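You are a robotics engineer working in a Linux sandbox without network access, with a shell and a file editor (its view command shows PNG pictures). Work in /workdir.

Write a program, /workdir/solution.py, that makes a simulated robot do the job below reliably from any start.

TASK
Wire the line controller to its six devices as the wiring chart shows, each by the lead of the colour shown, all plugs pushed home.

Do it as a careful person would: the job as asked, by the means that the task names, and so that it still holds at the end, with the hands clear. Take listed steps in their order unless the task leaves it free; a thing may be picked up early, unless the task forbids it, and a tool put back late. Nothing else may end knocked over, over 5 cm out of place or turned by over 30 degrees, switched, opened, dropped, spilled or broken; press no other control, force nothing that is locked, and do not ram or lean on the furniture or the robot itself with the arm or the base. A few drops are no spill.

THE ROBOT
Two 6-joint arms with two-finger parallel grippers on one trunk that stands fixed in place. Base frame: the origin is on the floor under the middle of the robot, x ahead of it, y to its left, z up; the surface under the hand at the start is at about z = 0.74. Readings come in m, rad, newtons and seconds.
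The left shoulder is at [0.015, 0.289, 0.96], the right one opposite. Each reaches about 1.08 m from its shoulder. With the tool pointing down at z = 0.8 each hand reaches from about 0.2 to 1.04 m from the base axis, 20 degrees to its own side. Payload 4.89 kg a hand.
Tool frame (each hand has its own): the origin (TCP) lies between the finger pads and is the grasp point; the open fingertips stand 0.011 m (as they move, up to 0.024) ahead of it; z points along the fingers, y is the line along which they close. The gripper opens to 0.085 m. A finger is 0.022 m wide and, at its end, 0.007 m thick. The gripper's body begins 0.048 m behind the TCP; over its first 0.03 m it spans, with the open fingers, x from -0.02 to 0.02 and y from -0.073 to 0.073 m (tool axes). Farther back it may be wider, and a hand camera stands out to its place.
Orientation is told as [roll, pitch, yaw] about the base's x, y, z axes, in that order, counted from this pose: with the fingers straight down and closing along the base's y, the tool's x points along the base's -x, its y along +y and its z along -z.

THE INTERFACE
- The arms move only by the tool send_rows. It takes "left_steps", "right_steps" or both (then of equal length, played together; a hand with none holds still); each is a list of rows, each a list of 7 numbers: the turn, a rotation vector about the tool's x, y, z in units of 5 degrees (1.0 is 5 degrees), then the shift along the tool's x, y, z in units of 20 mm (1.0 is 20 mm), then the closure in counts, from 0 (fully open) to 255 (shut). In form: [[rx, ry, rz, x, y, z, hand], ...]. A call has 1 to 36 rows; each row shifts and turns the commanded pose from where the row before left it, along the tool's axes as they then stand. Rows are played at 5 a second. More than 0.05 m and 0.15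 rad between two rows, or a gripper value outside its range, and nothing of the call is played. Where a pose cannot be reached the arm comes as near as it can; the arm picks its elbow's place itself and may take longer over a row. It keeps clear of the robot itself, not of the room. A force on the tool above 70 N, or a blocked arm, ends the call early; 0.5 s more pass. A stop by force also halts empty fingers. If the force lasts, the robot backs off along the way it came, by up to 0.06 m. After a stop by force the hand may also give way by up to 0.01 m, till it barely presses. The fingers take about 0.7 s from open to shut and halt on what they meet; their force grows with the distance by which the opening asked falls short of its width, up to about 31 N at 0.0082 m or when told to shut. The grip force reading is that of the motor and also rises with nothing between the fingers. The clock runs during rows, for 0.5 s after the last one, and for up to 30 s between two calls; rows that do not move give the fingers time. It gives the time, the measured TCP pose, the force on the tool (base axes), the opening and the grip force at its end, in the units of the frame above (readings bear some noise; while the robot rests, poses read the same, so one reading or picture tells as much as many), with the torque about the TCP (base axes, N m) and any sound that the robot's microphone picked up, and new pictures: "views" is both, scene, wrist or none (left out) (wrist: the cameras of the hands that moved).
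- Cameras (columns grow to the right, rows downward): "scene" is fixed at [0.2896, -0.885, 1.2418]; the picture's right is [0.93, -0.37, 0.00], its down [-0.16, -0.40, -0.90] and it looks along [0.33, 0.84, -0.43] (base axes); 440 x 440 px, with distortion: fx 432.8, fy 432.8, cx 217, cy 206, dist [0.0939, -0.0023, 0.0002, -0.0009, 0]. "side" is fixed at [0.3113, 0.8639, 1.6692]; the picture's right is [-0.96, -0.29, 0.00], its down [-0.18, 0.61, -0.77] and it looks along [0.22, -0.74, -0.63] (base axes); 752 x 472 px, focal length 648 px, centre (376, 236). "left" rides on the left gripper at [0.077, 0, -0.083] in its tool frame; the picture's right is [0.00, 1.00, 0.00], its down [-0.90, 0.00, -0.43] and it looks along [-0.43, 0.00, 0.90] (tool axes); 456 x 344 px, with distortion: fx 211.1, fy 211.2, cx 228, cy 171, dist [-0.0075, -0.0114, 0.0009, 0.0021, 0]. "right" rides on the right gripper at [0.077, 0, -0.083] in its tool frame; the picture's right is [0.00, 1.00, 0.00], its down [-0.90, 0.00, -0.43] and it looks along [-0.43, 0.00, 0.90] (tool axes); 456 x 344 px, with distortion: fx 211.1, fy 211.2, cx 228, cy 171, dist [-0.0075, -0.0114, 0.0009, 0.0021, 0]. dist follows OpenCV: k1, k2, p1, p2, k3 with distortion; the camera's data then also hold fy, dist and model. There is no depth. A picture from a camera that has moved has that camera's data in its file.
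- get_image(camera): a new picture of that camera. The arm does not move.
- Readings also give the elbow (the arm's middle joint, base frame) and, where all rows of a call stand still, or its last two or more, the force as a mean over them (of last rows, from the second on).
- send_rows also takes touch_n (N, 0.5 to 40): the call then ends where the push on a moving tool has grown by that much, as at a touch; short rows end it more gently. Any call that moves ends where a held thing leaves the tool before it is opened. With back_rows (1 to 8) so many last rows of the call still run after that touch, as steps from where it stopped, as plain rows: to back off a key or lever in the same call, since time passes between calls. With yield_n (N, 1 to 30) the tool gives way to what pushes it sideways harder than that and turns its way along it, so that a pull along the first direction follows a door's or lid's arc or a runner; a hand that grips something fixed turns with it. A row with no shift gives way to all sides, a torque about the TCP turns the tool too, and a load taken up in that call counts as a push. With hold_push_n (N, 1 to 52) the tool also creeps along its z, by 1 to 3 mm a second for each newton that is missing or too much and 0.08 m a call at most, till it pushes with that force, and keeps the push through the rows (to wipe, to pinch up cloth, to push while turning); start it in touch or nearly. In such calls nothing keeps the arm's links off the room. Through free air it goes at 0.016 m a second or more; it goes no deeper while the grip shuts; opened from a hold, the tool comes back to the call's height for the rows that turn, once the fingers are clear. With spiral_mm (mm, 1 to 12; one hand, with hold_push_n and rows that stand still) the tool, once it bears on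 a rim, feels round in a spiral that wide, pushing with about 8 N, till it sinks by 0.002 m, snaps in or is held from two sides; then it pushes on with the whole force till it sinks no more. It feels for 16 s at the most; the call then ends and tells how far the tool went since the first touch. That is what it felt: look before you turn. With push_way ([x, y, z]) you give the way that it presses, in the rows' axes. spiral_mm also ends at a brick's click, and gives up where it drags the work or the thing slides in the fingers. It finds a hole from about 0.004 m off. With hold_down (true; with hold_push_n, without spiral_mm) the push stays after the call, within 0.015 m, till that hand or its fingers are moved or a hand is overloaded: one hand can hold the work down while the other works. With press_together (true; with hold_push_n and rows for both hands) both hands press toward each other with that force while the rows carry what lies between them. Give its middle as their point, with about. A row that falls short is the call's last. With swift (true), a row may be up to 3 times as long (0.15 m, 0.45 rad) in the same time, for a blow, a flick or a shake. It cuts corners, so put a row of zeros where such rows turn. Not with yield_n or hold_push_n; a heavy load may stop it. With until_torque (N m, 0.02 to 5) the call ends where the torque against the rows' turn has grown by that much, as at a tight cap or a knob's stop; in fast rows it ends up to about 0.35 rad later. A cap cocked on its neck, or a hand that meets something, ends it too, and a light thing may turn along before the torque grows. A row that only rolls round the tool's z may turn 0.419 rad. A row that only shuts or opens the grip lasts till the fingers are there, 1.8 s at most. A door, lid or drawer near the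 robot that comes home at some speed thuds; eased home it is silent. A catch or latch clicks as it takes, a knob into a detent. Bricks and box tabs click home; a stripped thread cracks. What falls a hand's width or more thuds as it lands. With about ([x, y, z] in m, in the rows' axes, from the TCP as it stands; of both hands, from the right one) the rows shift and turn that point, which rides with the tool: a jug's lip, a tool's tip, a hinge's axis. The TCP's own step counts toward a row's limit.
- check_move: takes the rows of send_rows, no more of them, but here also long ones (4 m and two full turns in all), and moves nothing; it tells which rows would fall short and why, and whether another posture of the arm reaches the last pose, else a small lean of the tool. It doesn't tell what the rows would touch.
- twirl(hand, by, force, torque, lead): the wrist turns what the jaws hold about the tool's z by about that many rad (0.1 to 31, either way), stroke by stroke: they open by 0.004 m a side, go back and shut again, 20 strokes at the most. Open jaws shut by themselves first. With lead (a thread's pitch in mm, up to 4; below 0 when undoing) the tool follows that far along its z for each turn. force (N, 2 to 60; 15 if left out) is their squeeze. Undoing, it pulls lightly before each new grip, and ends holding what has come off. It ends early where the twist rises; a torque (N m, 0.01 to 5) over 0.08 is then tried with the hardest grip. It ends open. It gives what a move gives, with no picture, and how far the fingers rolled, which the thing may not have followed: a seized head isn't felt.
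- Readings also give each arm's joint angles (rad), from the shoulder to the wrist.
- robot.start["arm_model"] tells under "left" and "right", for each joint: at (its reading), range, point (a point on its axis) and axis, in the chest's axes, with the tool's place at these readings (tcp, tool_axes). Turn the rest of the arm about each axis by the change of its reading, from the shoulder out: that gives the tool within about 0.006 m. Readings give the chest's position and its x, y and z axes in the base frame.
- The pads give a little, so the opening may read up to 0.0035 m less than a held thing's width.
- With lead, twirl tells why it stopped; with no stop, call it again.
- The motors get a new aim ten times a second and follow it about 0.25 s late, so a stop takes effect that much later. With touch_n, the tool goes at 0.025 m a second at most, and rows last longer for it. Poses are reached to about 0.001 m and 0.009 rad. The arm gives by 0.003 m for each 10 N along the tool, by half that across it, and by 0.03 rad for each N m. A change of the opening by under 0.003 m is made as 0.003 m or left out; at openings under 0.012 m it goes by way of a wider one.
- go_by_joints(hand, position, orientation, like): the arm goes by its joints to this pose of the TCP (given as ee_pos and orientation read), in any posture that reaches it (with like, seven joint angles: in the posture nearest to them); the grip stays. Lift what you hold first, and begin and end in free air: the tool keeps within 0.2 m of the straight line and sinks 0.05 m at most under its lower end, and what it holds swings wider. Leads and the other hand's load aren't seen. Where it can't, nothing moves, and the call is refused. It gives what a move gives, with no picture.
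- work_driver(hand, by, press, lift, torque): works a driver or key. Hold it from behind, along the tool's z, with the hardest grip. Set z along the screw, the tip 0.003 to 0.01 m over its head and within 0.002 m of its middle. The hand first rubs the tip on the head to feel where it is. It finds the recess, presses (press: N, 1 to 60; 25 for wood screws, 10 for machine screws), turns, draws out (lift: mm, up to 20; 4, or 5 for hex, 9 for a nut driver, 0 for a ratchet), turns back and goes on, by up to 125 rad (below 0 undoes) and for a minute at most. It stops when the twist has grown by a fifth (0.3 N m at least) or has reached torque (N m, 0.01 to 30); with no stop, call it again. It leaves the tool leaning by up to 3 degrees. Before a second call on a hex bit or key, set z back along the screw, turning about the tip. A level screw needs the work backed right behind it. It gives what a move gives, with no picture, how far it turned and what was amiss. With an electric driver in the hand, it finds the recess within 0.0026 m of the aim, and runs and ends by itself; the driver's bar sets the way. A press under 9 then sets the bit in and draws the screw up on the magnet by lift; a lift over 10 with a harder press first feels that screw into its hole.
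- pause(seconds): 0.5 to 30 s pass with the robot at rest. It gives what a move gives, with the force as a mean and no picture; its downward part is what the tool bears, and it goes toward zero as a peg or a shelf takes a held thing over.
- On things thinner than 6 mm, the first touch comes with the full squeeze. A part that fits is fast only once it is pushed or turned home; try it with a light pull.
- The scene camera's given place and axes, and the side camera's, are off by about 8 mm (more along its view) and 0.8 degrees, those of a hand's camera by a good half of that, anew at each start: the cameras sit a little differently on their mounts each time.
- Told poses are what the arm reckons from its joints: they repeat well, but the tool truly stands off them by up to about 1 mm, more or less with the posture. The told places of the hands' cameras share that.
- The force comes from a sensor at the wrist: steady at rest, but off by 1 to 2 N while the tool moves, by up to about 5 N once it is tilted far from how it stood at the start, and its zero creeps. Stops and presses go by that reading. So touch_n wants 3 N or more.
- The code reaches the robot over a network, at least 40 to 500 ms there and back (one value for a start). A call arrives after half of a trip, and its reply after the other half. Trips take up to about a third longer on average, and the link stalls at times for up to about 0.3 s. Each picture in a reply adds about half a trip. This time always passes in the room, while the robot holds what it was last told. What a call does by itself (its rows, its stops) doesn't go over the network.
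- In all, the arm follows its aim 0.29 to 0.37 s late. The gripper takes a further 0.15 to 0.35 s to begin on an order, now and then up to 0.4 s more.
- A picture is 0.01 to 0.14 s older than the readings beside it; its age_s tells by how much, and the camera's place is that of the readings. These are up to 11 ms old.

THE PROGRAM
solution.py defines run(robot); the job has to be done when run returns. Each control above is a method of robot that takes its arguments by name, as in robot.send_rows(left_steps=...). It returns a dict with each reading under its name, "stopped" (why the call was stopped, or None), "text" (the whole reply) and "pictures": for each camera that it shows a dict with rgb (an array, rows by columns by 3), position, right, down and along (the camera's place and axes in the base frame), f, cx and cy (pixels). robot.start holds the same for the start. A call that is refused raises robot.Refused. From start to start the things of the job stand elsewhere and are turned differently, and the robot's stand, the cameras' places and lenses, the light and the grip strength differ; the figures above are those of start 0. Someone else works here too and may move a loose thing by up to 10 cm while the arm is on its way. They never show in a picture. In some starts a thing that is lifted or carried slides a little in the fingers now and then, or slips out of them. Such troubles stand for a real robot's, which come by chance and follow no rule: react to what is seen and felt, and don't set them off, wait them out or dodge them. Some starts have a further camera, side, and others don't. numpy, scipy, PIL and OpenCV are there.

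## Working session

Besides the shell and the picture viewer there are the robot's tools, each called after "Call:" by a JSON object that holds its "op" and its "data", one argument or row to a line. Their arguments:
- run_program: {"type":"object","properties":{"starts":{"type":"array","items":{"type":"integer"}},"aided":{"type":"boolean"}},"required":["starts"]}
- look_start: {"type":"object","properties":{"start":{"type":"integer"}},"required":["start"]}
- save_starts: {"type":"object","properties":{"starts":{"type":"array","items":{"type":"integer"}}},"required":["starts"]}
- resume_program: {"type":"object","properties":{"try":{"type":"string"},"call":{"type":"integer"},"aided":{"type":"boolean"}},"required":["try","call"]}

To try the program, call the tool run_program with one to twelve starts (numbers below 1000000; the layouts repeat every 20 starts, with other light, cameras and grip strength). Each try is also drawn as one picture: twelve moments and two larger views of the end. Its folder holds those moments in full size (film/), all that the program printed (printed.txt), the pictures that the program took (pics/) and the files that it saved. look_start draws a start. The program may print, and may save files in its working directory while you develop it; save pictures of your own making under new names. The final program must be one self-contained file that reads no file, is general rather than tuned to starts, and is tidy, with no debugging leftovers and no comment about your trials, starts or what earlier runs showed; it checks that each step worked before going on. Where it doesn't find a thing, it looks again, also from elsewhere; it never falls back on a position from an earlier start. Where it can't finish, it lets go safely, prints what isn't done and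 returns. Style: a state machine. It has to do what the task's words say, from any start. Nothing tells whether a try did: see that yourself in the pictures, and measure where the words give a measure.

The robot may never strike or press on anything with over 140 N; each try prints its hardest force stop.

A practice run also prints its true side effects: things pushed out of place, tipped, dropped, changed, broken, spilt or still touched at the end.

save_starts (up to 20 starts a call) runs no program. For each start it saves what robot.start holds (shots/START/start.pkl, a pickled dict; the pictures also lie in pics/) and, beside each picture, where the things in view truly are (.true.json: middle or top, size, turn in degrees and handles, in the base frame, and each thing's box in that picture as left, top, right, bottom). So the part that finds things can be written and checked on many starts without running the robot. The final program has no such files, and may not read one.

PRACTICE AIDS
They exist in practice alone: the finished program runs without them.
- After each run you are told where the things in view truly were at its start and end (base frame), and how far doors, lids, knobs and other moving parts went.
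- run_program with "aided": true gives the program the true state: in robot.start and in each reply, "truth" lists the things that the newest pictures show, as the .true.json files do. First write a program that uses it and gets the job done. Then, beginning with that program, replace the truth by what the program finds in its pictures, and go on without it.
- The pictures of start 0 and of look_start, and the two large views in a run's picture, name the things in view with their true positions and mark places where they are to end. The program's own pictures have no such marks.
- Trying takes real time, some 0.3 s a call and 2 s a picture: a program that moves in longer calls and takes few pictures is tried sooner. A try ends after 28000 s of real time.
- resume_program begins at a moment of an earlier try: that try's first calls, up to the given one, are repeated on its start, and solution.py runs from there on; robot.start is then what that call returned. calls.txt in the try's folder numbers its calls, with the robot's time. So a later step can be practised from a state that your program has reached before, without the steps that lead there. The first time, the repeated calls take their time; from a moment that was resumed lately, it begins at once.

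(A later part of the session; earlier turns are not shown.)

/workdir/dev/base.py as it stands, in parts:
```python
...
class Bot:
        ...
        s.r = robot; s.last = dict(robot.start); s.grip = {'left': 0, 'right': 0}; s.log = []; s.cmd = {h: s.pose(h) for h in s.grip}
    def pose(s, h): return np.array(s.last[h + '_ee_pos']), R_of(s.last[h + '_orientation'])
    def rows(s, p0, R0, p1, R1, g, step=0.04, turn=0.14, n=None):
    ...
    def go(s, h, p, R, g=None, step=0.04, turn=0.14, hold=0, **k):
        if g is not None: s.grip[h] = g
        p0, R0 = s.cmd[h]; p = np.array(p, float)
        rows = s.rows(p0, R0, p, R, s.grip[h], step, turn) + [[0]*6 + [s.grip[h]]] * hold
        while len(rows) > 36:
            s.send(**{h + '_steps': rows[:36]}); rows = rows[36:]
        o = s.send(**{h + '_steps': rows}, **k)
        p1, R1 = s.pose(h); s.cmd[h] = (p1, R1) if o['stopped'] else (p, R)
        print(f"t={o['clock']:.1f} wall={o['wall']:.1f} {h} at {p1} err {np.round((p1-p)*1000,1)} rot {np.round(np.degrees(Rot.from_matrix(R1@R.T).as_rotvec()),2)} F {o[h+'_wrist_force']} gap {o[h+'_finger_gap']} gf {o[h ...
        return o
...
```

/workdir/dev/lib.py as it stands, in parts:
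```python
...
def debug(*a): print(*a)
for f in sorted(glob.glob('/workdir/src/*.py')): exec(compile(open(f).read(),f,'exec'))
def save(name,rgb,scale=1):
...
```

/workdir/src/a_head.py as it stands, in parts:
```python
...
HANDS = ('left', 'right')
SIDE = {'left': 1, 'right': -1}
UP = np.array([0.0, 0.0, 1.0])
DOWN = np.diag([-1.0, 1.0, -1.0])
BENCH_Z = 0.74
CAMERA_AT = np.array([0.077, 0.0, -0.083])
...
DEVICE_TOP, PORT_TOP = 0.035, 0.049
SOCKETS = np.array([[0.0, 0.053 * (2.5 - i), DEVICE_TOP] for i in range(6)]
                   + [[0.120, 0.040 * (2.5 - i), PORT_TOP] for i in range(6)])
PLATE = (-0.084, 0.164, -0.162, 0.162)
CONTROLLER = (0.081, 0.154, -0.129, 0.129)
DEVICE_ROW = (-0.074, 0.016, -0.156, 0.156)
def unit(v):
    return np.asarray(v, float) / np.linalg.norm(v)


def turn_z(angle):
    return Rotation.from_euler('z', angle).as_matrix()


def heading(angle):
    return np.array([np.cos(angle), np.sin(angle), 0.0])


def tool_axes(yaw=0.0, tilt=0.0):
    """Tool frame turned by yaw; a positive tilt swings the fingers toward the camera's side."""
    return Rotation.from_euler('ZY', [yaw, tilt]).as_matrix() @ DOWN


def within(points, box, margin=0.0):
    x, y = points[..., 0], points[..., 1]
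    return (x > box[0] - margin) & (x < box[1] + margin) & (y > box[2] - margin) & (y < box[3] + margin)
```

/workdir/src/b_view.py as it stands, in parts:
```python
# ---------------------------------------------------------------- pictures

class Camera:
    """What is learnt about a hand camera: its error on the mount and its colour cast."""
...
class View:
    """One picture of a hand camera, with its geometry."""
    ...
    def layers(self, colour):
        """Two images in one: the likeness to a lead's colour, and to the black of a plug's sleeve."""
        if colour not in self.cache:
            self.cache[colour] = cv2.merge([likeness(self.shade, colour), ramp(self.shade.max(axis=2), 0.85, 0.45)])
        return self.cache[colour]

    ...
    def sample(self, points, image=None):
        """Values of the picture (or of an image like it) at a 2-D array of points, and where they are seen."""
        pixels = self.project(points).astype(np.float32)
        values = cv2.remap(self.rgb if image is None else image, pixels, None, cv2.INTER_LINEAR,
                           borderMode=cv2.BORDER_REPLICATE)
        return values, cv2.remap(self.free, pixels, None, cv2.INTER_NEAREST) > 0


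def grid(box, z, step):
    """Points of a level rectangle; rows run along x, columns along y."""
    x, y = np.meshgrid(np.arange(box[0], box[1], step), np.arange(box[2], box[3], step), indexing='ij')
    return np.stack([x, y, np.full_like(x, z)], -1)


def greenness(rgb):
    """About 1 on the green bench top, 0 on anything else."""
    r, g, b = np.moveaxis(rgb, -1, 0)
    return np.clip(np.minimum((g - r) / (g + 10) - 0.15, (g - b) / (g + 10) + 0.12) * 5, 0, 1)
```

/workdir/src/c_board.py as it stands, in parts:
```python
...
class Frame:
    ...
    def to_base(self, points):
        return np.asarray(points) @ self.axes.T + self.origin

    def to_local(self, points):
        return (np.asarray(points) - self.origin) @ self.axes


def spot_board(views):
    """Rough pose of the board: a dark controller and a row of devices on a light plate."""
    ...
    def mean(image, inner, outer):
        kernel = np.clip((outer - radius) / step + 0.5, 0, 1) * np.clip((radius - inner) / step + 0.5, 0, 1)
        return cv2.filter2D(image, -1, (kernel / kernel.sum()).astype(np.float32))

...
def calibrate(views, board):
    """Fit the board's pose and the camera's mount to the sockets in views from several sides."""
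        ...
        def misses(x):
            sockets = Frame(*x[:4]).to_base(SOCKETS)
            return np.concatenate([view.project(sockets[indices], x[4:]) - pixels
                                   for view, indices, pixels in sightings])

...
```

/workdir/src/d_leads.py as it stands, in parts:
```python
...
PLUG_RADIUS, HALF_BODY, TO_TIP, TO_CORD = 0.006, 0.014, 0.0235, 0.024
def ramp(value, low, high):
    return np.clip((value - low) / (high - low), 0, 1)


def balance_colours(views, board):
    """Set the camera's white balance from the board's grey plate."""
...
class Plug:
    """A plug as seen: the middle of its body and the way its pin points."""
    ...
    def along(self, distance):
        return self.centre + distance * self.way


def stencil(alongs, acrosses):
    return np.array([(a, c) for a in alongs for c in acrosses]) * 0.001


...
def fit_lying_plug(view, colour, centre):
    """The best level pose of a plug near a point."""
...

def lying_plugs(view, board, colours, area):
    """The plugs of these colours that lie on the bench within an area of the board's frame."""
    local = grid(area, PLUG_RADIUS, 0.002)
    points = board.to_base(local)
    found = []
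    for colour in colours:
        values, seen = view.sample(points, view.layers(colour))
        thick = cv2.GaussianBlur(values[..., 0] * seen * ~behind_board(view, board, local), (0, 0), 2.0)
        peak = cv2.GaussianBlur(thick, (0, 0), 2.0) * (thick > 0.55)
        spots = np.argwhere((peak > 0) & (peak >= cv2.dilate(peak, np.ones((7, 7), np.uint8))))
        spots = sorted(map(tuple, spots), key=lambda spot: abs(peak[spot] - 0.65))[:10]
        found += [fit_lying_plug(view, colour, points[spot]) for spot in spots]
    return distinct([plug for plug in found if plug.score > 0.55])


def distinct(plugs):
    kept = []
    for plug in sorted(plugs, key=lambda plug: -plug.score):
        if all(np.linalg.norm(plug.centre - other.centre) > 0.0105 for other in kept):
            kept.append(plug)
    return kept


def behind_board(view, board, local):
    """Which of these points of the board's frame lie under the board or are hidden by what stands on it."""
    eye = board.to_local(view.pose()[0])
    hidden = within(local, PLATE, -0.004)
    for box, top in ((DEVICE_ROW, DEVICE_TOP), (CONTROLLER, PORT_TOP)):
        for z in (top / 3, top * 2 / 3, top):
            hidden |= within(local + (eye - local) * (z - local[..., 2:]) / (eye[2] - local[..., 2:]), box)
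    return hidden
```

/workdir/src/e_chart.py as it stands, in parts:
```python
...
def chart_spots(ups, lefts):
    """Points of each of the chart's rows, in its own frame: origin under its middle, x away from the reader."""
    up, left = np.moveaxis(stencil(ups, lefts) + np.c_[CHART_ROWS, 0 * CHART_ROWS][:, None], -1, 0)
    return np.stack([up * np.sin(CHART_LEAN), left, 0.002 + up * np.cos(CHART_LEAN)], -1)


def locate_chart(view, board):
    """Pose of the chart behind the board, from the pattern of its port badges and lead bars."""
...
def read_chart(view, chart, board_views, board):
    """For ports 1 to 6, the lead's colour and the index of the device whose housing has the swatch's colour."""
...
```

View /workdir/start0/pics/000_side.png

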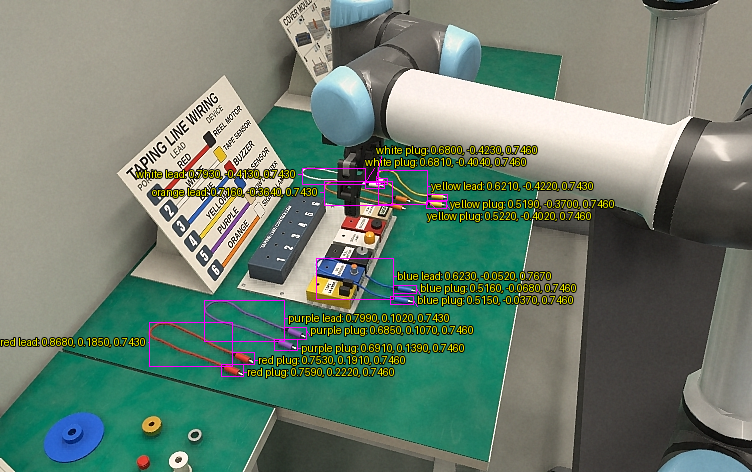

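```bash
cd /workdir; cat > src/f_arm.py <<'EOF'
# ---------------------------------------------------------------- the arms

SLANT = np.radians(45)
OPEN, AJAR, NARROW, SHUT = 0, 175, 194, 255
NARROW_GAP = 0.020
FINGERTIP = np.array([0.0, 0.0, 0.024])
FINGER_CORNER = np.array([-0.011, 0.0, 0.024])


class Mishap(Exception):
    """A move did not go as planned."""


class Pose:
    """A pose of the tool, which never rolls sideways."""

    def __init__(self, place, yaw=0.0, tilt=0.0):
        self.place, self.yaw, self.tilt = np.array(place, float), float(yaw), float(tilt)
        self.axes = tool_axes(yaw, tilt)

    @classmethod
    def putting(cls, point, at, yaw, tilt):
        """The pose that puts a point of the tool's frame at a place."""
        return cls(at - tool_axes(yaw, tilt) @ point, yaw, tilt)

    @classmethod
    def looking(cls, target, distance, yaw, tilt, rise=0.22):
        """The pose whose camera has the target rise radians off its axis, on the side away from the fingers."""
        ray = np.array([-np.sin(0.445 - rise), 0.0, np.cos(0.445 - rise)])
        return cls.putting(CAMERA_AT + distance * ray, target, yaw, tilt)

    def shifted(self, shift):
        return Pose(self.place + shift, self.yaw, self.tilt)

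    def raised(self, height):
        return self.shifted(height * UP)

    def toward(self, other, share):
        return Pose(*((1 - share) * mine + share * its for mine, its in
                      ((self.place, other.place), (self.yaw, other.yaw), (self.tilt, other.tilt))))


class Arm:
    def __init__(self, name, start):
        self.name, self.side = name, SIDE[name]
        self.shoulder = np.array(start['chest position']) + start['arm_model'][name]['point'][0]
        self.rest = Pose([0.36, 0.60 * self.side, BENCH_Z + 0.34])
        self.camera, self.board, self.grip, self.held = Camera(), None, OPEN, None
        self.read(start)
        self.start_afresh()

    def read(self, reply):
        self.place = np.array(reply[self.name + '_ee_pos'])
        self.axes = Rotation.from_euler('xyz', reply[self.name + '_orientation']).as_matrix() @ DOWN
        self.force = np.array(reply[self.name + '_wrist_force'])
        self.gap = reply[self.name + '_finger_gap']

    def start_afresh(self):
        """After a stop, rows count from where the tool stands."""
        yaw = np.arctan2(-self.axes[0, 1], self.axes[1, 1])
        self.aim = Pose(self.place, yaw, np.arctan2(self.axes[2, 0], -self.axes[2, 2]))
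        self.aim.axes = self.axes

    def reaches(self, *poses):
        for pose in poses:
            fingers = pose.axes[:, 2]
            wrist = pose.place - 0.242 * fingers - self.shoulder
            radius = np.hypot(*wrist[:2])
            if radius < 0.28 or wrist[0] < 0.12:
                return False
            plane = bearing(wrist) + self.side * np.arcsin(0.127 / radius)
            normal = heading(plane + np.pi / 2)
            span = np.linalg.norm(wrist - (wrist @ normal) * normal - 0.1 * unit(np.cross(fingers, normal)))
            if not 0.26 < span < 0.795 or abs(pose.yaw - plane) > 2.6:
                return False
        return True

    def rows(self, waypoints, step, gentle):
        """Rows through the waypoints; gentle ones gather and lose speed, so that a hanging lead hardly swings."""
        rows = []
        for goal in waypoints:
            origin = self.aim
            turn = np.hypot(goal.yaw - origin.yaw, goal.tilt - origin.tilt)
            count = max(np.linalg.norm(goal.place - origin.place) / step, turn / 0.13, 1)
            shares = np.linspace(0, 1, 1 + int(np.ceil(count * (1.58 if gentle else 1))))[1:]
            for share in (1 - np.cos(np.pi * shares)) / 2 if gentle else shares:
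                pose = origin.toward(goal, share)
                twist = Rotation.from_matrix(self.aim.axes.T @ pose.axes).as_rotvec(degrees=True) / 5
                shift = self.aim.axes.T @ (pose.place - self.aim.place) / 0.02
                rows.append([*map(float, twist), *map(float, shift), self.grip])
                self.aim = pose
        return rows

    def holds_plug(self):
        return 0.0105 < self.gap < 0.0137


class Rig:
    """The robot: plays rows for one hand or both, and takes pictures."""

    def __init__(self, robot):
        self.robot = robot
        self.arms = [Arm(name, robot.start) for name in HANDS]
        self.snapped = False

    def play(self, moves, step=0.045, gentle=False, still=0, **options):
        """Move each arm through its waypoints; tells whether the call ended at a touch."""
        rows = {arm: arm.rows(waypoints, step, gentle) for arm, waypoints in moves.items()}
        count = max(map(len, rows.values())) + still
        for arm in rows:
            rows[arm] += [[0.0] * 6 + [arm.grip]] * (count - len(rows[arm]))
        for first in range(0, count, 36):
            reply = self.robot.send_rows(**{arm.name + '_steps': rows[arm][first:first + 36] for arm in rows}, **options)
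            self.snapped |= 'snap' in reply['text']
            for arm in self.arms:
                arm.read(reply)
            trace(self, moves, reply)  # DEV
            if reply['stopped']:
                for arm in rows:
                    arm.start_afresh()
                if 'touch_n' in options and 'touch' in reply['stopped']:
                    return True
                raise Mishap(reply['stopped'])
        for arm in rows:
            if np.linalg.norm(arm.place - arm.aim.place) > 0.015:
                arm.start_afresh()
                raise Mishap(f'the {arm.name} hand fell short')
        return False

    def go(self, arm, *waypoints, **options):
        return self.play({arm: waypoints}, **options)

    def set_grip(self, arm, grip):
        arm.grip = grip
        self.go(arm, still=4)

    def view(self, arm):
        reply = self.robot.get_image(camera=arm.name)
        keep(self, arm, reply)  # DEV
        return View(reply['pictures'][arm.name], arm.camera, arm.gap)

    def view_from(self, arm, *waypoints):
        self.go(arm, *waypoints, still=2)
        return self.view(arm)


EOF
cat > src/g_plan.py <<'EOF'
# ---------------------------------------------------------------- room on the bench

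BENCH_AREA = (-0.40, 0.32, -0.62, 0.42)
BEFORE_BOARD = (-0.40, 0.0, -0.185, 0.185)
LEAD_LENGTH = 0.418
# Balls that enclose the hand with its fingers nearly shut: x, y, z in the tool's frame, and the radius.
HAND = np.array([(x, side * y, z, radius) for side in (-1, 1) for x, y, z, radius in (
    (0.0, 0.010, 0.010, 0.012), (0.0, 0.020, -0.015, 0.018), (0.0, 0.040, -0.050, 0.026), (0.0, 0.035, -0.085, 0.032),
    (-0.035, 0.010, -0.095, 0.026), (0.077, 0.008, -0.095, 0.028), (0.0, 0.0, -0.150, 0.050), (0.0, 0.0, -0.242, 0.080))])


class Bench:
    """What stands on the bench, and where its top was last seen bare."""
    STEP = 0.004

    def __init__(self, board, chart):
        self.board, self.chart = board, chart
        self.points = board.to_base(grid(BENCH_AREA, 0.003, self.STEP))
        self.cluttered = np.ones(self.points.shape[:2], np.float32)
        self.filled = set()

    def note(self, view):
        rgb, seen = view.sample(self.points)
        rays = self.points - view.pose()[0]
        seen &= np.hypot(rays[..., 0], rays[..., 1]) < -1.1 * rays[..., 2]
        self.cluttered[seen] = ramp(greenness(rgb), 0.9, 0.4)[seen]

    def clutter(self, points):
        cells = np.round((self.board.to_local(points)[..., :2] - BENCH_AREA[::2]) / self.STEP).astype(int)
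        inside = ((cells >= 0) & (cells < self.cluttered.shape)).all(axis=-1)
        cells[~inside] = 0
        return np.where(inside, self.cluttered[cells[..., 0], cells[..., 1]], 1.0)

    def hides(self, view, points):
        """Which of these points lie under the board or the chart, or are hidden by them."""
        local, eye = self.board.to_local(points), self.board.to_local(view.pose()[0])
        hidden = within(local, PLATE, -0.004)
        for box, top in ((DEVICE_ROW, DEVICE_TOP), (CONTROLLER, PORT_TOP)):
            for z in (top / 3, top * 2 / 3, top):
                hidden |= within(local + (eye - local) * (z - local[..., 2:]) / (eye[2] - local[..., 2:]), box)
        return hidden | within(self.chart.to_local(points), (-0.005, 1.0, -CHART_HALF_WIDTH, CHART_HALF_WIDTH), 0.01)

    def clearance(self, pose):
        """The least room between the hand and the board, the plugs that stand in it, or the chart."""
        balls = pose.place + HAND[:, :3] @ pose.axes.T
        boxes = [(PLATE, 0.006), (DEVICE_ROW, DEVICE_TOP), ((-0.074, -0.044, *DEVICE_ROW[2:]), 0.058), (CONTROLLER, PORT_TOP)]
        boxes += [((x - 0.012, x + 0.012, y - 0.012, y + 0.012), z + 0.055) for x, y, z in SOCKETS[sorted(self.filled)]]
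        local = self.board.to_local(balls)
        gaps = [np.linalg.norm(local - np.clip(local, [*box[::2], -1], [*box[1::2], top]), axis=1) for box, top in boxes]
        local = self.chart.to_local(balls) @ Rotation.from_euler('y', CHART_LEAN).as_matrix()
        gaps.append(np.linalg.norm(local - np.clip(local, [0, -CHART_HALF_WIDTH, -1], [1, CHART_HALF_WIDTH, 0.31]), axis=1) - 0.01)
        return (np.min(gaps, axis=0) - HAND[:, 3]).min()


def beside(centres, ways, spots):
    """Points at (along, across) offsets from level plugs; one row of points for each plug."""
    centres, ways = np.atleast_2d(centres)[:, None], np.atleast_2d(ways)[:, None]
    return centres + spots[:, :1] * ways + spots[:, 1:] * np.cross(UP, ways)


def slanted_grasp(plug):
    """The fingers' lowest corner on the bench a little behind the plug's middle, the hand leaning over its cord."""
    return Pose.putting(FINGER_CORNER, plug.along(-0.005) - PLUG_RADIUS * UP, bearing(-plug.way), SLANT)


def upright_grasp(plug):
    """The fingers straight down round the plug, turned the shorter way."""
    yaw = bearing(-plug.way)
    return Pose.putting(FINGERTIP, plug.centre - PLUG_RADIUS * UP, yaw if abs(yaw) < 1.9 else bearing(plug.way), 0.0)


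def finger_room(view, plug, grasp):
    """The best sideways shift of a grasp, and how much lies where the fingers then come down and close."""
    alongs = range(-13, 4, 2) if grasp.tilt else range(-12, 13, 2)
    options = []
    for shift in (0, -2.5, 2.5):
        acrosses = [side * across for side in (-1, 1) for across in np.arange(8.5, 18 + side * shift)]
        rgb, seen = view.sample(beside(plug.centre - 0.002 * UP, plug.way, stencil(alongs, acrosses)))
        options.append((np.where(seen, ramp(greenness(rgb), 0.7, 0.2), 1.0).mean() + 0.008 * abs(shift), shift))
    clutter, shift = min(options)
    return grasp.shifted(0.001 * shift * np.cross(UP, plug.way)), clutter


def held_aloft(arm, spot, height, yaw):
    """A pose that holds a plug high over a spot, leaning toward the shoulder as far as the reach asks."""
    place = np.r_[spot[:2], BENCH_Z + height + 0.02]
    outward = bearing(place - arm.shoulder)
    for turn, lean in ((0, 0), (0, 0.5), (0, 1), (0.5, 1), (1, 1)):
        pose = Pose(place, yaw + turn * (outward - yaw), -lean * SLANT)
        if arm.reaches(pose):
            return pose
    return None


EOF
python - <<'EOF'
p='/workdir/src/a_head.py'; s=open(p).read()
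s=s.replace("def tool_axes(","def bearing(way):\n    return np.arctan2(way[1], way[0])\n\n\ndef tool_axes(")
open(p,'w').write(s)
p='/workdir/src/d_leads.py'; s=open(p).read()
i=s.index("def lying_plugs"); j=s.index("def distinct"); k=s.index("def behind_board")
s=s[:i]+'''def lying_plugs(view, bench, board, colours, area):
    """The plugs of these colours that lie on the bench within an area of the board's frame."""
    points = board.to_base(grid(area, PLUG_RADIUS, 0.002))
    shown = ~bench.hides(view, points)
    found = []
    for colour in colours:
        values, seen = view.sample(points, view.layers(colour))
        thick = cv2.GaussianBlur(values[..., 0] * (seen & shown), (0, 0), 2.0)
        peak = cv2.GaussianBlur(thick, (0, 0), 2.0) * (thick > 0.55)
        spots = np.argwhere((peak > 0) & (peak >= cv2.dilate(peak, np.ones((7, 7), np.uint8))))
        spots = sorted(map(tuple, spots), key=lambda spot: abs(peak[spot] - 0.65))[:8]
        found += [fit_lying_plug(view, colour, points[spot]) for spot in spots]
    return distinct([plug for plug in found if plug.score > 0.68])


'''+s[j:k]+'''def slide_in_fingers(view, plug):
    """How far a held plug has slid toward its pin, by the edge between body and sleeve; None if that is not seen."""
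    shifts = np.arange(-0.012, 0.0121, 0.0002)
    across = unit(np.cross(plug.way, plug.centre - view.pose()[0]))
    front = unit(np.cross(plug.way, across))
    spots = np.vstack([stencil((1, 2, 3, 5), (-1.5, 0, 1.5)), stencil((-1, -2, -3, -5), (-1.5, 0, 1.5))])
    points = (plug.along(-HALF_BODY) + 0.005 * front + (shifts[:, None, None] + spots[:, :1]) * plug.way
              + spots[:, 1:] * across)
    level = cv2.GaussianBlur(view.rgb.max(axis=2), (0, 0), 0.8)
    body, sleeve = (part.mean(axis=1) for part in np.split(view.sample(points, level)[0], 2, axis=1))
    best = (body - sleeve).argmax()
    debug('slide', round(shifts[best], 4), body[best].round(), sleeve[best].round())  # DEV
    return shifts[best] if body[best] > 1.5 * sleeve[best] else None


'''
open(p,'w').write(s)
EOF
```

```text
(no output)
```

```bash
cd /workdir; cat > src/h_job.py <<'EOF'
# ---------------------------------------------------------------- the job

SAFE_HEIGHT, HANG_HEIGHT = 0.22, 0.52
PIN_LENGTH = 0.0094


class GiveUp(Exception):
    """The job cannot be finished."""


class Wire:
    """One row of the chart. Its device's socket is filled first, then its port."""

    def __init__(self, port, colour, device):
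        self.colour, self.device, self.port = colour, device, 6 + port
        self.port_arm = None
        self.looks = 0


class Job:
    """The state machine: each state does one step, checks it, and returns the next state."""

    def __init__(self, robot):
        self.rig = Rig(robot)
        self.arms = self.rig.arms
        self.board = self.bench = self.wire = self.arm = self.plug = self.grasp = None
        self.board_views, self.wires, self.to_park, self.sightings, self.misses = [], [], [], [], []

    # -- getting to know the bench

    def find_board(self):
        for x in (0.62, 0.74, 0.50):
            self.rig.play({arm: [Pose.looking(np.array([x, 0.24 * arm.side, BENCH_Z]), 0.38, 0.0, 0.1)]
                           for arm in self.arms}, still=2)
            self.board = spot_board([self.rig.view(arm) for arm in self.arms])
            if self.board:
                return self.measure_board
        raise GiveUp('the board was not found')

    def measure_board(self):
        middle = self.board.to_base([0.06, 0.0, PORT_TOP])
        stands = [(0.7, -0.1), (0.0, 0.15), (-1.2, 0.0), (0.0, -0.45), (-0.6, -0.3), (0.4, -0.4), (-0.5, 0.1)]
        for arm in self.arms:
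            self.use(arm)
            views = []
            for yaw, tilt in stands:
                pose = Pose.looking(middle, 0.26, self.board.yaw + yaw * arm.side, tilt)
                if arm.board is None and arm.reaches(pose):
                    views.append(self.rig.view_from(arm, pose))
                    arm.board = calibrate(views, self.board) if len(views) > 3 else None
            if arm.board is None:
                raise GiveUp(f'the {arm.name} camera did not make out the sockets')
            balance_colours(views, arm.board)
            self.board, self.board_views = arm.board, views
        return self.study_chart

    def study_chart(self):
        target = self.board.to_base([0.27, 0.02, 0.12])
        for distance in (0.33, 0.38, 0.30):
            view = self.rig.view_from(self.arm, Pose.looking(target, distance, self.board.yaw, -0.85, rise=0.26))
            chart = locate_chart(view, self.board)
            if chart is None:
                continue
            target = chart.to_base(chart_spots((0,), (60,)).mean(axis=(0, 1)))
            rows = read_chart(view, chart, self.board_views, self.board)
            if rows:
                self.wires = [Wire(port, *row) for port, row in enumerate(rows)]
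                self.bench = Bench(self.board, chart)
                print('chart:', ', '.join(f'port {w.port - 5} {w.colour} to device {w.device + 1}' for w in self.wires))
                return self.plan_work
        raise GiveUp('the chart could not be read')

    def plan_work(self):
        """Leads that lie before or on the board go aside first, unless such a lead is the first to be wired."""
        self.scan(COLOURS)
        spots = {wire: [self.board.to_local([plug.centre, plug.along(-0.19)]) for plug in self.sightings
                        if plug.colour == wire.colour] for wire in self.wires}
        self.to_park = [wire for wire in self.wires if spots[wire]
                        and within(np.mean(spots[wire], axis=0), (-0.4, 0.1, -0.165, 0.165)).any()]
        first = min(self.wires, key=lambda wire: abs(wire.port - 8.4) - 2 * (wire in self.to_park))
        self.to_park = [wire for wire in self.to_park if wire is not first]
        for wire in self.wires:
            wire.port_arm = self.arms[wire.port > first.port or (wire is first and wire.port > 8)]
        self.wires.sort(key=lambda wire: (wire is not first, wire.port > first.port, abs(wire.port - first.port)))
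        debug('order', [w.colour for w in self.wires], 'park', [w.colour for w in self.to_park])  # DEV
        return self.next_plug

    # -- taking a plug

    def next_plug(self):
        waiting = self.to_park + [wire for wire in self.wires if wire.port not in self.bench.filled]
        if not waiting:
            return self.finish
        self.wire = waiting[0]
        return self.find_plug

    def find_plug(self):
        wire = self.wire
        wire.looks += 1
        if wire.looks > 14:
            raise GiveUp(f'the {wire.colour} lead could not be wired')
        if not self.seen_plugs():
            self.scan([wire.colour])
        if not self.seen_plugs():
            return self.find_plug
        hint = max(self.seen_plugs(), key=lambda plug: plug.score - self.missed(plug))
        arms = sorted(self.arms, key=lambda arm: (not self.suits(arm, hint), np.linalg.norm(hint.centre - arm.shoulder)))
        self.use(arms[0])
        view = self.look_at(hint)
        options = []
        for plug in self.seen_plugs():
            if np.linalg.norm(plug.centre - hint.centre) < 0.06:
                for grasp in [upright_grasp(plug)] + [slanted_grasp(plug)] * self.suits(self.arm, plug):
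                    grasp, clutter = finger_room(view, plug, grasp)
                    if self.arm.reaches(grasp, grasp.raised(0.1)):
                        cost = clutter * (4 if grasp.tilt else 1.5) + 0.5 * (grasp.tilt == 0) - plug.score + self.missed(plug, grasp.tilt)
                        cost += 30 * max(0.0, -self.bench.clearance(grasp))
                        debug('option', plug.centre, round(np.degrees(bearing(plug.way))), round(plug.score, 2), grasp.tilt > 0, round(clutter, 2), round(cost, 2))  # DEV
                        options.append((cost, plug, grasp))
        if not options:
            return self.find_plug
        _, self.plug, self.grasp = min(options, key=lambda option: option[0])
        return self.take_plug

    def take_plug(self):
        arm, plug, grasp = self.arm, self.plug, self.grasp
        arm.grip = NARROW
        self.rig.go(arm, grasp.raised(0.11), grasp.raised(0.018))
        self.rig.go(arm, grasp.raised(-0.006), step=0.002, touch_n=4)
        height = arm.place[2] - grasp.place[2]
        debug('touch at', round(height * 1000, 1))  # DEV
        if height < (0.0025 if grasp.tilt else 0.0055):
            centre = plug.centre + height * UP
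            self.rig.go(arm, arm.aim.raised(0.0005))
            self.rig.set_grip(arm, SHUT)
            if arm.holds_plug():
                level = np.array([1, 0, 1])
                arm.held = Plug(plug.colour, level * ((centre - arm.place) @ arm.axes), level * (plug.way @ arm.axes))
                debug('held', arm.held.centre, arm.held.way)  # DEV
                self.sightings = [other for other in self.sightings if other.colour != plug.colour]
                if grasp.tilt == 0:
                    return self.lay_out
                return self.carry_to_port if self.tethered() else self.carry_to_device
        self.misses.append((plug, grasp.tilt))
        self.let_go()
        return self.find_plug

    # -- carrying it

    def lay_out(self):
        """Lay the held plug where it can be taken at a slant, and a loose lead straight behind it."""
        arm = self.arm
        plug, pose, aloft = self.place_to_lay()
        if self.tethered():
            self.rig.go(arm, arm.aim.raised(0.12), pose.raised(0.12), pose.raised(0.012))
        else:
            self.hoist(aloft)
            self.rig.go(arm, aloft.raised(0.44 - HANG_HEIGHT), aloft.toward(pose, 0.2).raised(-0.05),
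                        pose.shifted(0.07 * UP - 0.03 * plug.way), pose.raised(0.012), step=0.035)
        self.rig.go(arm, pose.raised(-0.006), step=0.002, touch_n=4)
        self.rig.go(arm, arm.aim.raised(0.001))
        self.let_go()
        self.sightings.append(plug)
        if self.wire in self.to_park:
            self.to_park.remove(self.wire)
        return self.next_plug

    def carry_to_device(self):
        """Let the lead hang, and trail its other plug to a bare place before the board."""
        aloft, seat, _ = self.route(self.arm)
        self.hoist(aloft)
        over = seat.raised(0.185)
        self.rig.go(self.arm, aloft.raised(0.44 - HANG_HEIGHT), aloft.toward(over, 0.2).raised(-0.09), over, step=0.035)
        peek(self, 'trailed')  # DEV
        return self.push_in

    def carry_to_port(self):
        """Lift the plug over its twin, so that the slack falls between the devices and the controller."""
        arm, seat = self.arm, self.port_pose(self.arm)
        apex = seat.shifted(arm.board.to_base(SOCKETS[self.wire.device]) - arm.board.to_base(SOCKETS[self.wire.port]))
        apex = next(pose for pose in (apex.raised(height) for height in (0.27, 0.22, 0.17, 0.12)) if arm.reaches(pose))
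        self.rig.go(arm, arm.aim.raised(0.12), apex, seat.raised(0.13), step=0.035)
        peek(self, 'lifted')  # DEV
        return self.push_in

    # -- plugging it in

    def push_in(self):
        arm = self.arm
        index = self.wire.port if self.tethered() else self.wire.device
        mouth, yaw = arm.board.to_base(SOCKETS[index]), arm.aim.yaw
        view = self.rig.view_from(arm, Pose.putting(arm.held.along(TO_TIP), mouth + 0.05 * UP, yaw, -SLANT))
        slide = slide_in_fingers(view, self.held_plug())
        tip = arm.held.along(TO_TIP + (slide or 0.0))
        seat = Pose.putting(tip, mouth, yaw, -SLANT)
        self.rig.go(arm, seat.raised(0.005), step=0.02, still=2)
        error = arm.place + arm.axes @ tip - mouth - 0.005 * UP
        debug('hover error', error * 1000)  # DEV
        seat, rest = seat.shifted(-error), arm.force[2]
        self.rig.snapped = False
        for shift in [(0, 0), (1.5, 0), (-1.5, 0), (0, 1.5), (0, -1.5), (3, 0), (-3, 0)]:
            aim = seat.shifted(turn_z(yaw) @ [*shift, 0] * 0.001)
            self.rig.go(arm, aim.raised(0.003), aim.raised(-0.004), step=0.002, still=2)
            depth, push = mouth[2] - (arm.place + arm.axes @ tip)[2], arm.force[2] - rest
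            debug('probe', index, shift, 'depth', round(depth * 1000, 1), 'push', round(push, 1))  # DEV
            if depth > 0.0017:
                for goal in (0.008, 0.013, 0.016):
                    self.rig.go(arm, aim.raised(-goal), step=0.002, still=2)
                    depth, push = mouth[2] - (arm.place + arm.axes @ tip)[2], arm.force[2] - rest
                    debug('push', goal, 'depth', round(depth * 1000, 1), 'push', round(push, 1), self.rig.snapped)  # DEV
                    if self.rig.snapped and push > 5:
                        break
                if self.rig.snapped:
                    self.rig.go(arm, aim.raised(-depth))
                    self.bench.filled.add(index)
                    return self.leave_plug
            self.rig.go(arm, aim.raised(0.003), step=0.004)
        peek(self, 'failed')  # DEV
        self.rig.go(arm, seat.raised(0.13))
        return self.lay_out

    def leave_plug(self):
        arm = self.arm
        self.rig.set_grip(arm, AJAR)
        arm.held = None
        back = arm.aim.shifted(-0.07 * arm.aim.axes[:, 2])
        self.rig.go(arm, back, back.raised(0.13), step=0.03)
        peek(self, 'left')  # DEV
        if self.wire.port not in self.bench.filled:
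            self.sightings.append(self.tail)
        return self.next_plug

    def recover(self):
        """After a mishap: let go of what is left in the hand, rise, and look again."""
        if self.bench is None:
            raise GiveUp('the hands could not move freely')
        if self.arm.held and self.arm.holds_plug():
            self.rig.go(self.arm, self.arm.aim.raised(0.03))
            return self.lay_out
        self.let_go()
        self.sightings = [plug for plug in self.sightings if plug.colour != self.wire.colour]
        return self.next_plug

    def finish(self):
        self.use(self.arms[1])  # DEV
        self.rig.view_from(self.arm, Pose.looking(self.board.to_base([0.06, 0.0, PORT_TOP]), 0.26, 0.0, -0.3))  # DEV
        self.use(None)
        return None

    # -- moves that the states share

    def use(self, arm):
        """Make one arm the working one, and send the other out of its way."""
        idle = [other for other in self.arms if other is not arm and np.linalg.norm(other.place - other.rest.place) > 0.02]
        if idle:
            self.rig.play({other: self.way_to(other, other.rest) for other in idle})
        self.arm = arm

    @staticmethod
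    def way_to(arm, pose):
        """Waypoints to a pose that pass over everything on the bench."""
        lifts = [max(0.0, BENCH_Z + SAFE_HEIGHT - end.place[2]) for end in (arm.aim, pose)]
        if np.linalg.norm(arm.place - pose.place) < 0.12:
            return [pose]
        return [end.raised(lift) for end, lift in zip((arm.aim, pose), lifts) if lift > 0.01] + [pose]

    def let_go(self):
        arm = self.arm
        self.rig.set_grip(arm, NARROW)
        arm.held = None
        self.rig.go(arm, arm.aim.raised(max(0.01, BENCH_Z + 0.14 - arm.place[2])))

    def hoist(self, aloft):
        """Lift the held lead clear of everything, then carry it over to a pose."""
        arm = self.arm
        spots = [aloft.toward(arm.aim, share).place for share in (1.0, 0.8, 0.6, 0.3, 0.0)]
        above = next(filter(None, (held_aloft(arm, spot, HANG_HEIGHT, arm.aim.yaw) for spot in spots)), aloft)
        self.rig.go(arm, arm.aim.raised(0.12), above)
        self.rig.go(arm, aloft, gentle=True, still=2)
        peek(self, 'aloft')  # DEV

    def scan(self, colours):
        """Look the bench over with both hands."""
        self.sightings = [plug for plug in self.sightings if plug.colour not in colours]
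        for x in (0.0, -0.2):
            for arm in self.arms:
                arm.grip = OPEN
            poses = {arm: Pose.looking(self.board.to_base([x, 0.27 * arm.side, 0.0]), 0.34, 0.0, 0.15) for arm in self.arms}
            self.rig.play({arm: self.way_to(arm, pose) for arm, pose in poses.items()}, still=2)
            for arm in self.arms:
                view = self.rig.view(arm)
                self.bench.note(view)
                area = (max(x - 0.22, BENCH_AREA[0]), x + 0.28, *((-0.08, 0.46) if arm.side > 0 else (-0.62, 0.08)))
                self.sightings += lying_plugs(view, self.bench, arm.board, colours, area)
        self.sightings = distinct(self.sightings)
        debug('scan', [(p.colour, p.centre[:2].round(3).tolist(), round(float(p.score), 2)) for p in self.sightings])  # DEV

    def look_at(self, hint):
        """Look closely at where a plug was seen, and note the plugs of its colour that lie there now."""
        arm = self.arm
        yaw = upright_grasp(hint).yaw
        poses = [Pose.looking(hint.centre, 0.24, turn * yaw, tilt) for tilt in (0.2, -0.1, -0.4) for turn in (1, 0)]
        arm.grip = OPEN
        view = self.rig.view_from(arm, *self.way_to(arm, next((pose for pose in poses if arm.reaches(pose)), poses[-1])))
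        self.bench.note(view)
        x, y, _ = self.board.to_local(hint.centre)
        self.sightings = [plug for plug in self.sightings
                          if plug.colour != hint.colour or np.linalg.norm(plug.centre - hint.centre) > 0.1]
        self.sightings += lying_plugs(view, self.bench, arm.board, [hint.colour], (x - 0.14, x + 0.14, y - 0.14, y + 0.14))
        return view

    # -- judging what can be done

    def tethered(self):
        return self.wire.device in self.bench.filled

    def seen_plugs(self):
        return [plug for plug in self.sightings if plug.colour == self.wire.colour]

    def missed(self, plug, tilt=None):
        """A penalty for the grasps that have failed at this place."""
        return 0.6 * sum(np.linalg.norm(plug.centre - other.centre) < 0.01 and tilt in (None, tried) for other, tried in self.misses)

    def held_plug(self):
        arm = self.arm
        return Plug(arm.held.colour, arm.place + arm.axes @ arm.held.centre, arm.axes @ arm.held.way)

    def suits(self, arm, plug):
        """Whether this arm can take the plug at a slant as it lies, and put it in."""
        return self.wire not in self.to_park and self.can_slant(arm, plug) and (
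            arm is self.wire.port_arm if self.tethered() else self.route(arm) is not None)

    def can_slant(self, arm, plug):
        grasp = slanted_grasp(plug)
        return bool(abs(grasp.yaw) < 2.0 and arm.reaches(grasp, grasp.raised(0.12)) and self.bench.clearance(grasp) > 0.006)

    def port_pose(self, arm):
        """At a port the hand leans along the row, over the ports that are still empty."""
        return Pose.putting(FINGERTIP, arm.board.to_base(SOCKETS[self.wire.port] + 0.02 * UP), arm.board.yaw - arm.side * np.pi / 2, -SLANT)

    def route(self, arm):
        """Where the arm lets the lead down, and how it stands at the device; None if it cannot."""
        socket, options = arm.board.to_base(SOCKETS[self.wire.device]), []
        for angle in np.radians([-50, -35, -22, 22, 35, 50]):
            way = heading(self.board.yaw + np.pi - angle)
            tail = Plug(self.wire.colour, np.r_[socket[:2], BENCH_Z + PLUG_RADIUS] + 0.27 * way, way)
            seat = Pose.putting(FINGERTIP, socket + 0.02 * UP, self.board.yaw + np.sign(angle) * 1.05 - angle, -SLANT)
            aloft = held_aloft(arm, tail.along(0.06), HANG_HEIGHT, seat.yaw)
            if aloft and arm.reaches(seat, seat.raised(0.185)) and self.can_slant(self.wire.port_arm, tail):
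                clutter = self.bench.clutter(beside(tail.centre, way, stencil(range(-60, 81, 5), range(-40, 41, 5)))).mean()
                options.append((5 * clutter + abs(angle - 0.6 * self.wire.port_arm.side) / 5, aloft, seat, tail))
        if not options:
            return None
        best = min(options, key=lambda option: option[0])[1:]
        self.tail = best[2]
        return best

    def place_to_lay(self):
        """A bare place for the held plug: the plug there, the hand's pose there, and its pose over the lead's far end."""
        arm, parking = self.arm, self.wire in self.to_park
        if self.tethered():
            angles = self.board.yaw + np.pi + np.radians(np.repeat(np.arange(-60, 61, 10), 3))
            ways = np.array([heading(angle) for angle in angles])
            centres = self.board.to_base(SOCKETS[self.wire.device] * [1, 1, 0] + PLUG_RADIUS * UP) + ways * np.resize([0.23, 0.26, 0.29], (len(ways), 1))
            costs = 0.2 * np.abs(angles - np.pi + 0.5 * self.wire.port_arm.side)
        else:
            spots = self.board.to_base(grid((-0.32, -0.04, -0.52, 0.38), PLUG_RADIUS, 0.02).reshape(-1, 3))
            angles = np.repeat(np.pi + np.radians(np.arange(-105, 106, 15)), len(spots))
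            centres, ways = np.resize(spots, (len(angles), 3)), np.c_[np.cos(angles), np.sin(angles), 0 * angles]
            lanes = beside(centres, ways, stencil(range(-440, -20, 6), (-15, 0, 15)))
            local = self.board.to_local(lanes)
            barred = within(local, PLATE, 0.02) | (local[..., 0] > 0.17) | (local[..., 0] < -0.36) | (within(local, BEFORE_BOARD) & parking)
            costs = 100.0 * barred.any(axis=1) + 3 * self.bench.clutter(lanes).mean(axis=1)
            costs += 3 * self.bench.clutter(beside(centres, ways, stencil(range(-450, -370, 8), range(-32, 33, 8)))).mean(axis=1)
            costs += 0.3 * np.linalg.norm(centres - self.board.to_base([-0.22, 0.0, 0.0]), axis=1) * (not parking)
        costs += 8 * self.bench.clutter(beside(centres, ways, stencil(range(-50, 41, 6), range(-36, 37, 6)))).mean(axis=1)
        tilt = np.arctan2(arm.held.way[2], abs(arm.held.way[0])) * np.sign(arm.held.way[0])
        for choice in np.argsort(costs)[:400]:
            plug = Plug(self.wire.colour, centres[choice], ways[choice])
            pose = Pose.putting(arm.held.centre, plug.centre, bearing(-np.sign(arm.held.way[0]) * plug.way), tilt)
            aloft = self.tethered() or held_aloft(arm, plug.along(-0.43), HANG_HEIGHT, pose.yaw)
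            if aloft and arm.reaches(pose, pose.raised(0.12)) and self.bench.clearance(pose) > 0.01 and (
                    parking or any(self.suits(other, plug) for other in self.arms)):
                debug('lay at', plug.centre, round(np.degrees(bearing(plug.way))), round(costs[choice], 2))  # DEV
                return plug, pose, aloft
        raise GiveUp('there is no room to lay a lead down')


def run(robot):
    job = Job(robot)
    state = job.find_board
    while state:
        debug('==', state.__name__, job.wire and job.wire.colour, job.arm and job.arm.name)  # DEV
        try:
            state = state()
        except Mishap as mishap:
            print('mishap:', mishap)
            state = job.recover
        except GiveUp as reason:
            print('not done:', reason)
            state = None
    dump(job)  # DEV
EOF
cat > dev/hooks.py <<'EOF'


import pickle, time
np.set_printoptions(suppress=True, linewidth=200, precision=4)
LOG, CLOCK, NPIC = [], [0.0], [0]
PEEK = __PEEK__
def debug(*a): print(f'[{CLOCK[0]:.0f}]', *a)
def trace(rig, moves, reply):
    CLOCK[0] = reply['clock']
    extra = [l for l in reply['text'].split('\n') if l and not l.startswith(('left', 'right', 'clock', 'chest'))]
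    for arm in moves:
        print(f"   {reply['clock']:.1f} {arm.name[0]} {arm.place} y{np.degrees(arm.aim.yaw):.0f} t{np.degrees(arm.aim.tilt):.0f} e{((arm.place - arm.aim.place) * 1000).round(1)} F{arm.force} g{arm.gap}", reply['stopped'] or '', extra or '')
def keep(rig, arm, reply):
    NPIC[0] += 1
    LOG.append(dict(arm=arm.name, picture=reply['pictures'][arm.name], gap=arm.gap, mount=arm.camera.mount, balance=arm.camera.balance, clock=CLOCK[0], place=arm.place, axes=arm.axes,
                    held=arm.held and (arm.held.colour, arm.held.centre, arm.held.way), board=arm.board and [*arm.board.origin, arm.board.yaw], truth=reply.get('truth')))
    cv2.imwrite(f'v{len(LOG) - 1:03d}.jpg', reply['pictures'][arm.name]['rgb'][..., ::-1], [1, 93])
    debug('view', len(LOG) - 1)
def peek(job, name):
    if PEEK:
        cam = 'side' if 'side' in job.rig.robot.start['pictures'] else 'scene'
        r = job.rig.robot.get_image(camera=cam)
        cv2.imwrite(f'k{CLOCK[0]:04.0f}_{name}.jpg', r['pictures'][cam]['rgb'][..., ::-1], [1, 93])
def dump(job):
    pickle.dump(LOG, open('log.pkl', 'wb'))
    print('\n' * 30, 'END', round(CLOCK[0]), 'filled', sorted(job.bench.filled) if job.bench else None, 'looks', [w.looks for w in job.wires])
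EOF
cat > dev/build.py <<'EOF'
import glob,sys,re
mode=sys.argv[1] if len(sys.argv)>1 else 'dev'
s=''.join(open(f).read() for f in sorted(glob.glob('/workdir/src/*.py')))
if mode=='final': s=''.join(l for l in s.splitlines(True) if not l.rstrip().endswith('# DEV'))
else: s+=open('/workdir/dev/hooks.py').read().replace('__PEEK__',str(mode=='peek'))
compile(s,'solution.py','exec'); open('/workdir/solution.py','w').write(s); print(len(s.splitlines()),'lines')
EOF
python dev/build.py peek; python -m pyflakes solution.py 2>/dev/null | head
```

```text
1155 lines
```

Call:
{"op": "run_program", "data": {
  "starts": [0]
}}

```text
start 0: the program ran to its end; ended at 18 s after 10 calls; force stops 0; side effects: none; picture: runs/007_start0/film.png
truly, at the start (base frame, m): red lead middle [0.868, 0.185, 0.743]; red plug middle [0.759, 0.222, 0.746], turned -101.0 degrees; red plug middle [0.753, 0.191, 0.746], turned -101.0 degrees; white lead middle [0.793, -0.413, 0.743]; white plug middle [0.681, -0.404, 0.746], turned -89.0 degrees; white plug middle [0.68, -0.423, 0.746], turned -92.0 degrees; blue lead middle [0.623, -0.052, 0.767]; blue plug middle [0.515, -0.037, 0.746], turned -88.0 degrees; blue plug middle [0.516, -0.068, 0.746], turned -88.0 degrees; yellow lead middle [0.621, -0.422, 0.743]; yellow plug middle [0.519, -0.37, 0.746], turned -84.0 degrees; yellow plug middle [0.522, -0.402, 0.746], turned -84.0 degrees; purple lead middle [0.799, 0.102, 0.743]; purple plug middle [0.691, 0.139, 0.746], turned -101.0 degrees; purple plug middle [0.685, 0.107, 0.746], turned -101.0 degrees; orange lead middle [0.716, -0.364, 0.743]
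truly, at the end (base frame, m): red lead middle [0.868, 0.185, 0.743]; red plug middle [0.759, 0.222, 0.746], turned -101.0 degrees; red plug middle [0.753, 0.191, 0.746], turned -101.0 degrees; white lead middle [0.793, -0.413, 0.743]; white plug middle [0.681, -0.404, 0.746], turned -89.0 degrees; white plug middle [0.68, -0.423, 0.746], turned -92.0 degrees; blue lead middle [0.623, -0.052, 0.767]; blue plug middle [0.515, -0.037, 0.746], turned -88.0 degrees; blue plug middle [0.516, -0.068, 0.746], turned -88.0 degrees; yellow lead middle [0.621, -0.422, 0.743]; yellow plug middle [0.519, -0.37, 0.746], turned -84.0 degrees; yellow plug middle [0.522, -0.402, 0.746], turned -84.0 degrees; purple lead middle [0.799, 0.102, 0.743]; purple plug middle [0.691, 0.139, 0.746], turned -101.0 degrees; purple plug middle [0.685, 0.107, 0.746], turned -101.0 degrees; orange lead middle [0.716, -0.364, 0.743]
[0] == find_board None None
   2.1 l [0.6409 0.2399 1.0263] y0 t6 e[-0.1 -0.1 -0.5] F[-0.2  0.4  0.4] g0.0851  
   2.1 r [ 0.6406 -0.24    1.0268] y0 t6 e[-0.4  0.   0. ] F[-0.2  0.  -0.1] g0.0851  
[2] view 0
[2] view 1
[2] == measure_board None None
   7.2 r [ 0.3595 -0.5996  1.0805] y0 t0 e[-0.5  0.4  0.5] F[-0.2 -0.1  0. ] g0.0851  
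   10.4 l [ 0.6812 -0.1323  0.9507] y0 t-26 e[ 0.2 -0.3 -0. ] F[ 0.6 -0.1  0.4] g0.0851  
[10] view 2
   13.6 l [ 0.7118 -0.1131  0.9576] y-34 t-17 e[0.4 0.7 0.2] F[-0.2  0.1  0.5] g0.0851  
[14] view 3
   17.4 l [ 0.6933 -0.1507  0.9534] y23 t-23 e[0.3 0.3 0. ] F[0.3 0.6 0.5] g0.0851  
[17] view 4
not done: the left camera did not make out the sockets






























 END 17 filled None looks []
```

```bash
cd /workdir; python dev/build.py dev; cat >> solution.py <<'EOF'

def run(robot):
    rng=np.random.default_rng(1); rig=Rig(robot)
    rig.play({a:[a.rest] for a in rig.arms})
    out=[]
    def span(arm,pose):
        fingers = pose.axes[:, 2]; wrist = pose.place - 0.242 * fingers - arm.shoulder; radius = np.hypot(*wrist[:2])
        plane = bearing(wrist) + arm.side * np.arcsin(min(1,0.127 / radius)); normal = heading(plane + np.pi / 2)
        return np.linalg.norm(wrist - (wrist @ normal) * normal - 0.1 * unit(np.cross(fingers, normal))), wrist
    n=0
    while n<140:
        arm=rig.arms[n%2]; far=n<50
        pose=Pose([rng.uniform(0.25,0.85 if far else 0.45),rng.uniform(-0.5,0.5),rng.choice([0.765,0.9,1.28])],rng.uniform(-1.9,1.9),rng.choice([-SLANT,0,SLANT]))
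        s,w=span(arm,pose)
        if pose.place[1]*arm.side<-0.35: continue
        if far and not 0.785<s<0.825: continue
        if not far and s>0.79: continue
        n+=1
        keep_=arm.aim; mid=Pose([0.5,0.3*arm.side,1.05])
        rows=[]; a=arm.aim
        for b in (mid,mid.toward(pose,0.5),pose):
            rows.append([*map(float,Rotation.from_matrix(a.axes.T@b.axes).as_rotvec(degrees=True)/5),*map(float,a.axes.T@(b.place-a.place)/0.02),0]); a=b
        r=robot.check_move(**{arm.name+'_steps':rows})
        if n==1: print(r)
        out.append((far,round(s,3),arm.name[0],pose.place.round(2),round(np.degrees(pose.yaw)),round(np.degrees(pose.tilt)),w.round(2),arm.reaches(pose),r['text'][:200].replace('\n',' ')))
    for o in sorted(out,key=lambda o:o[:2]): print(*o)
    print('\n'*30)
EOF
```

```text
1155 lines
```

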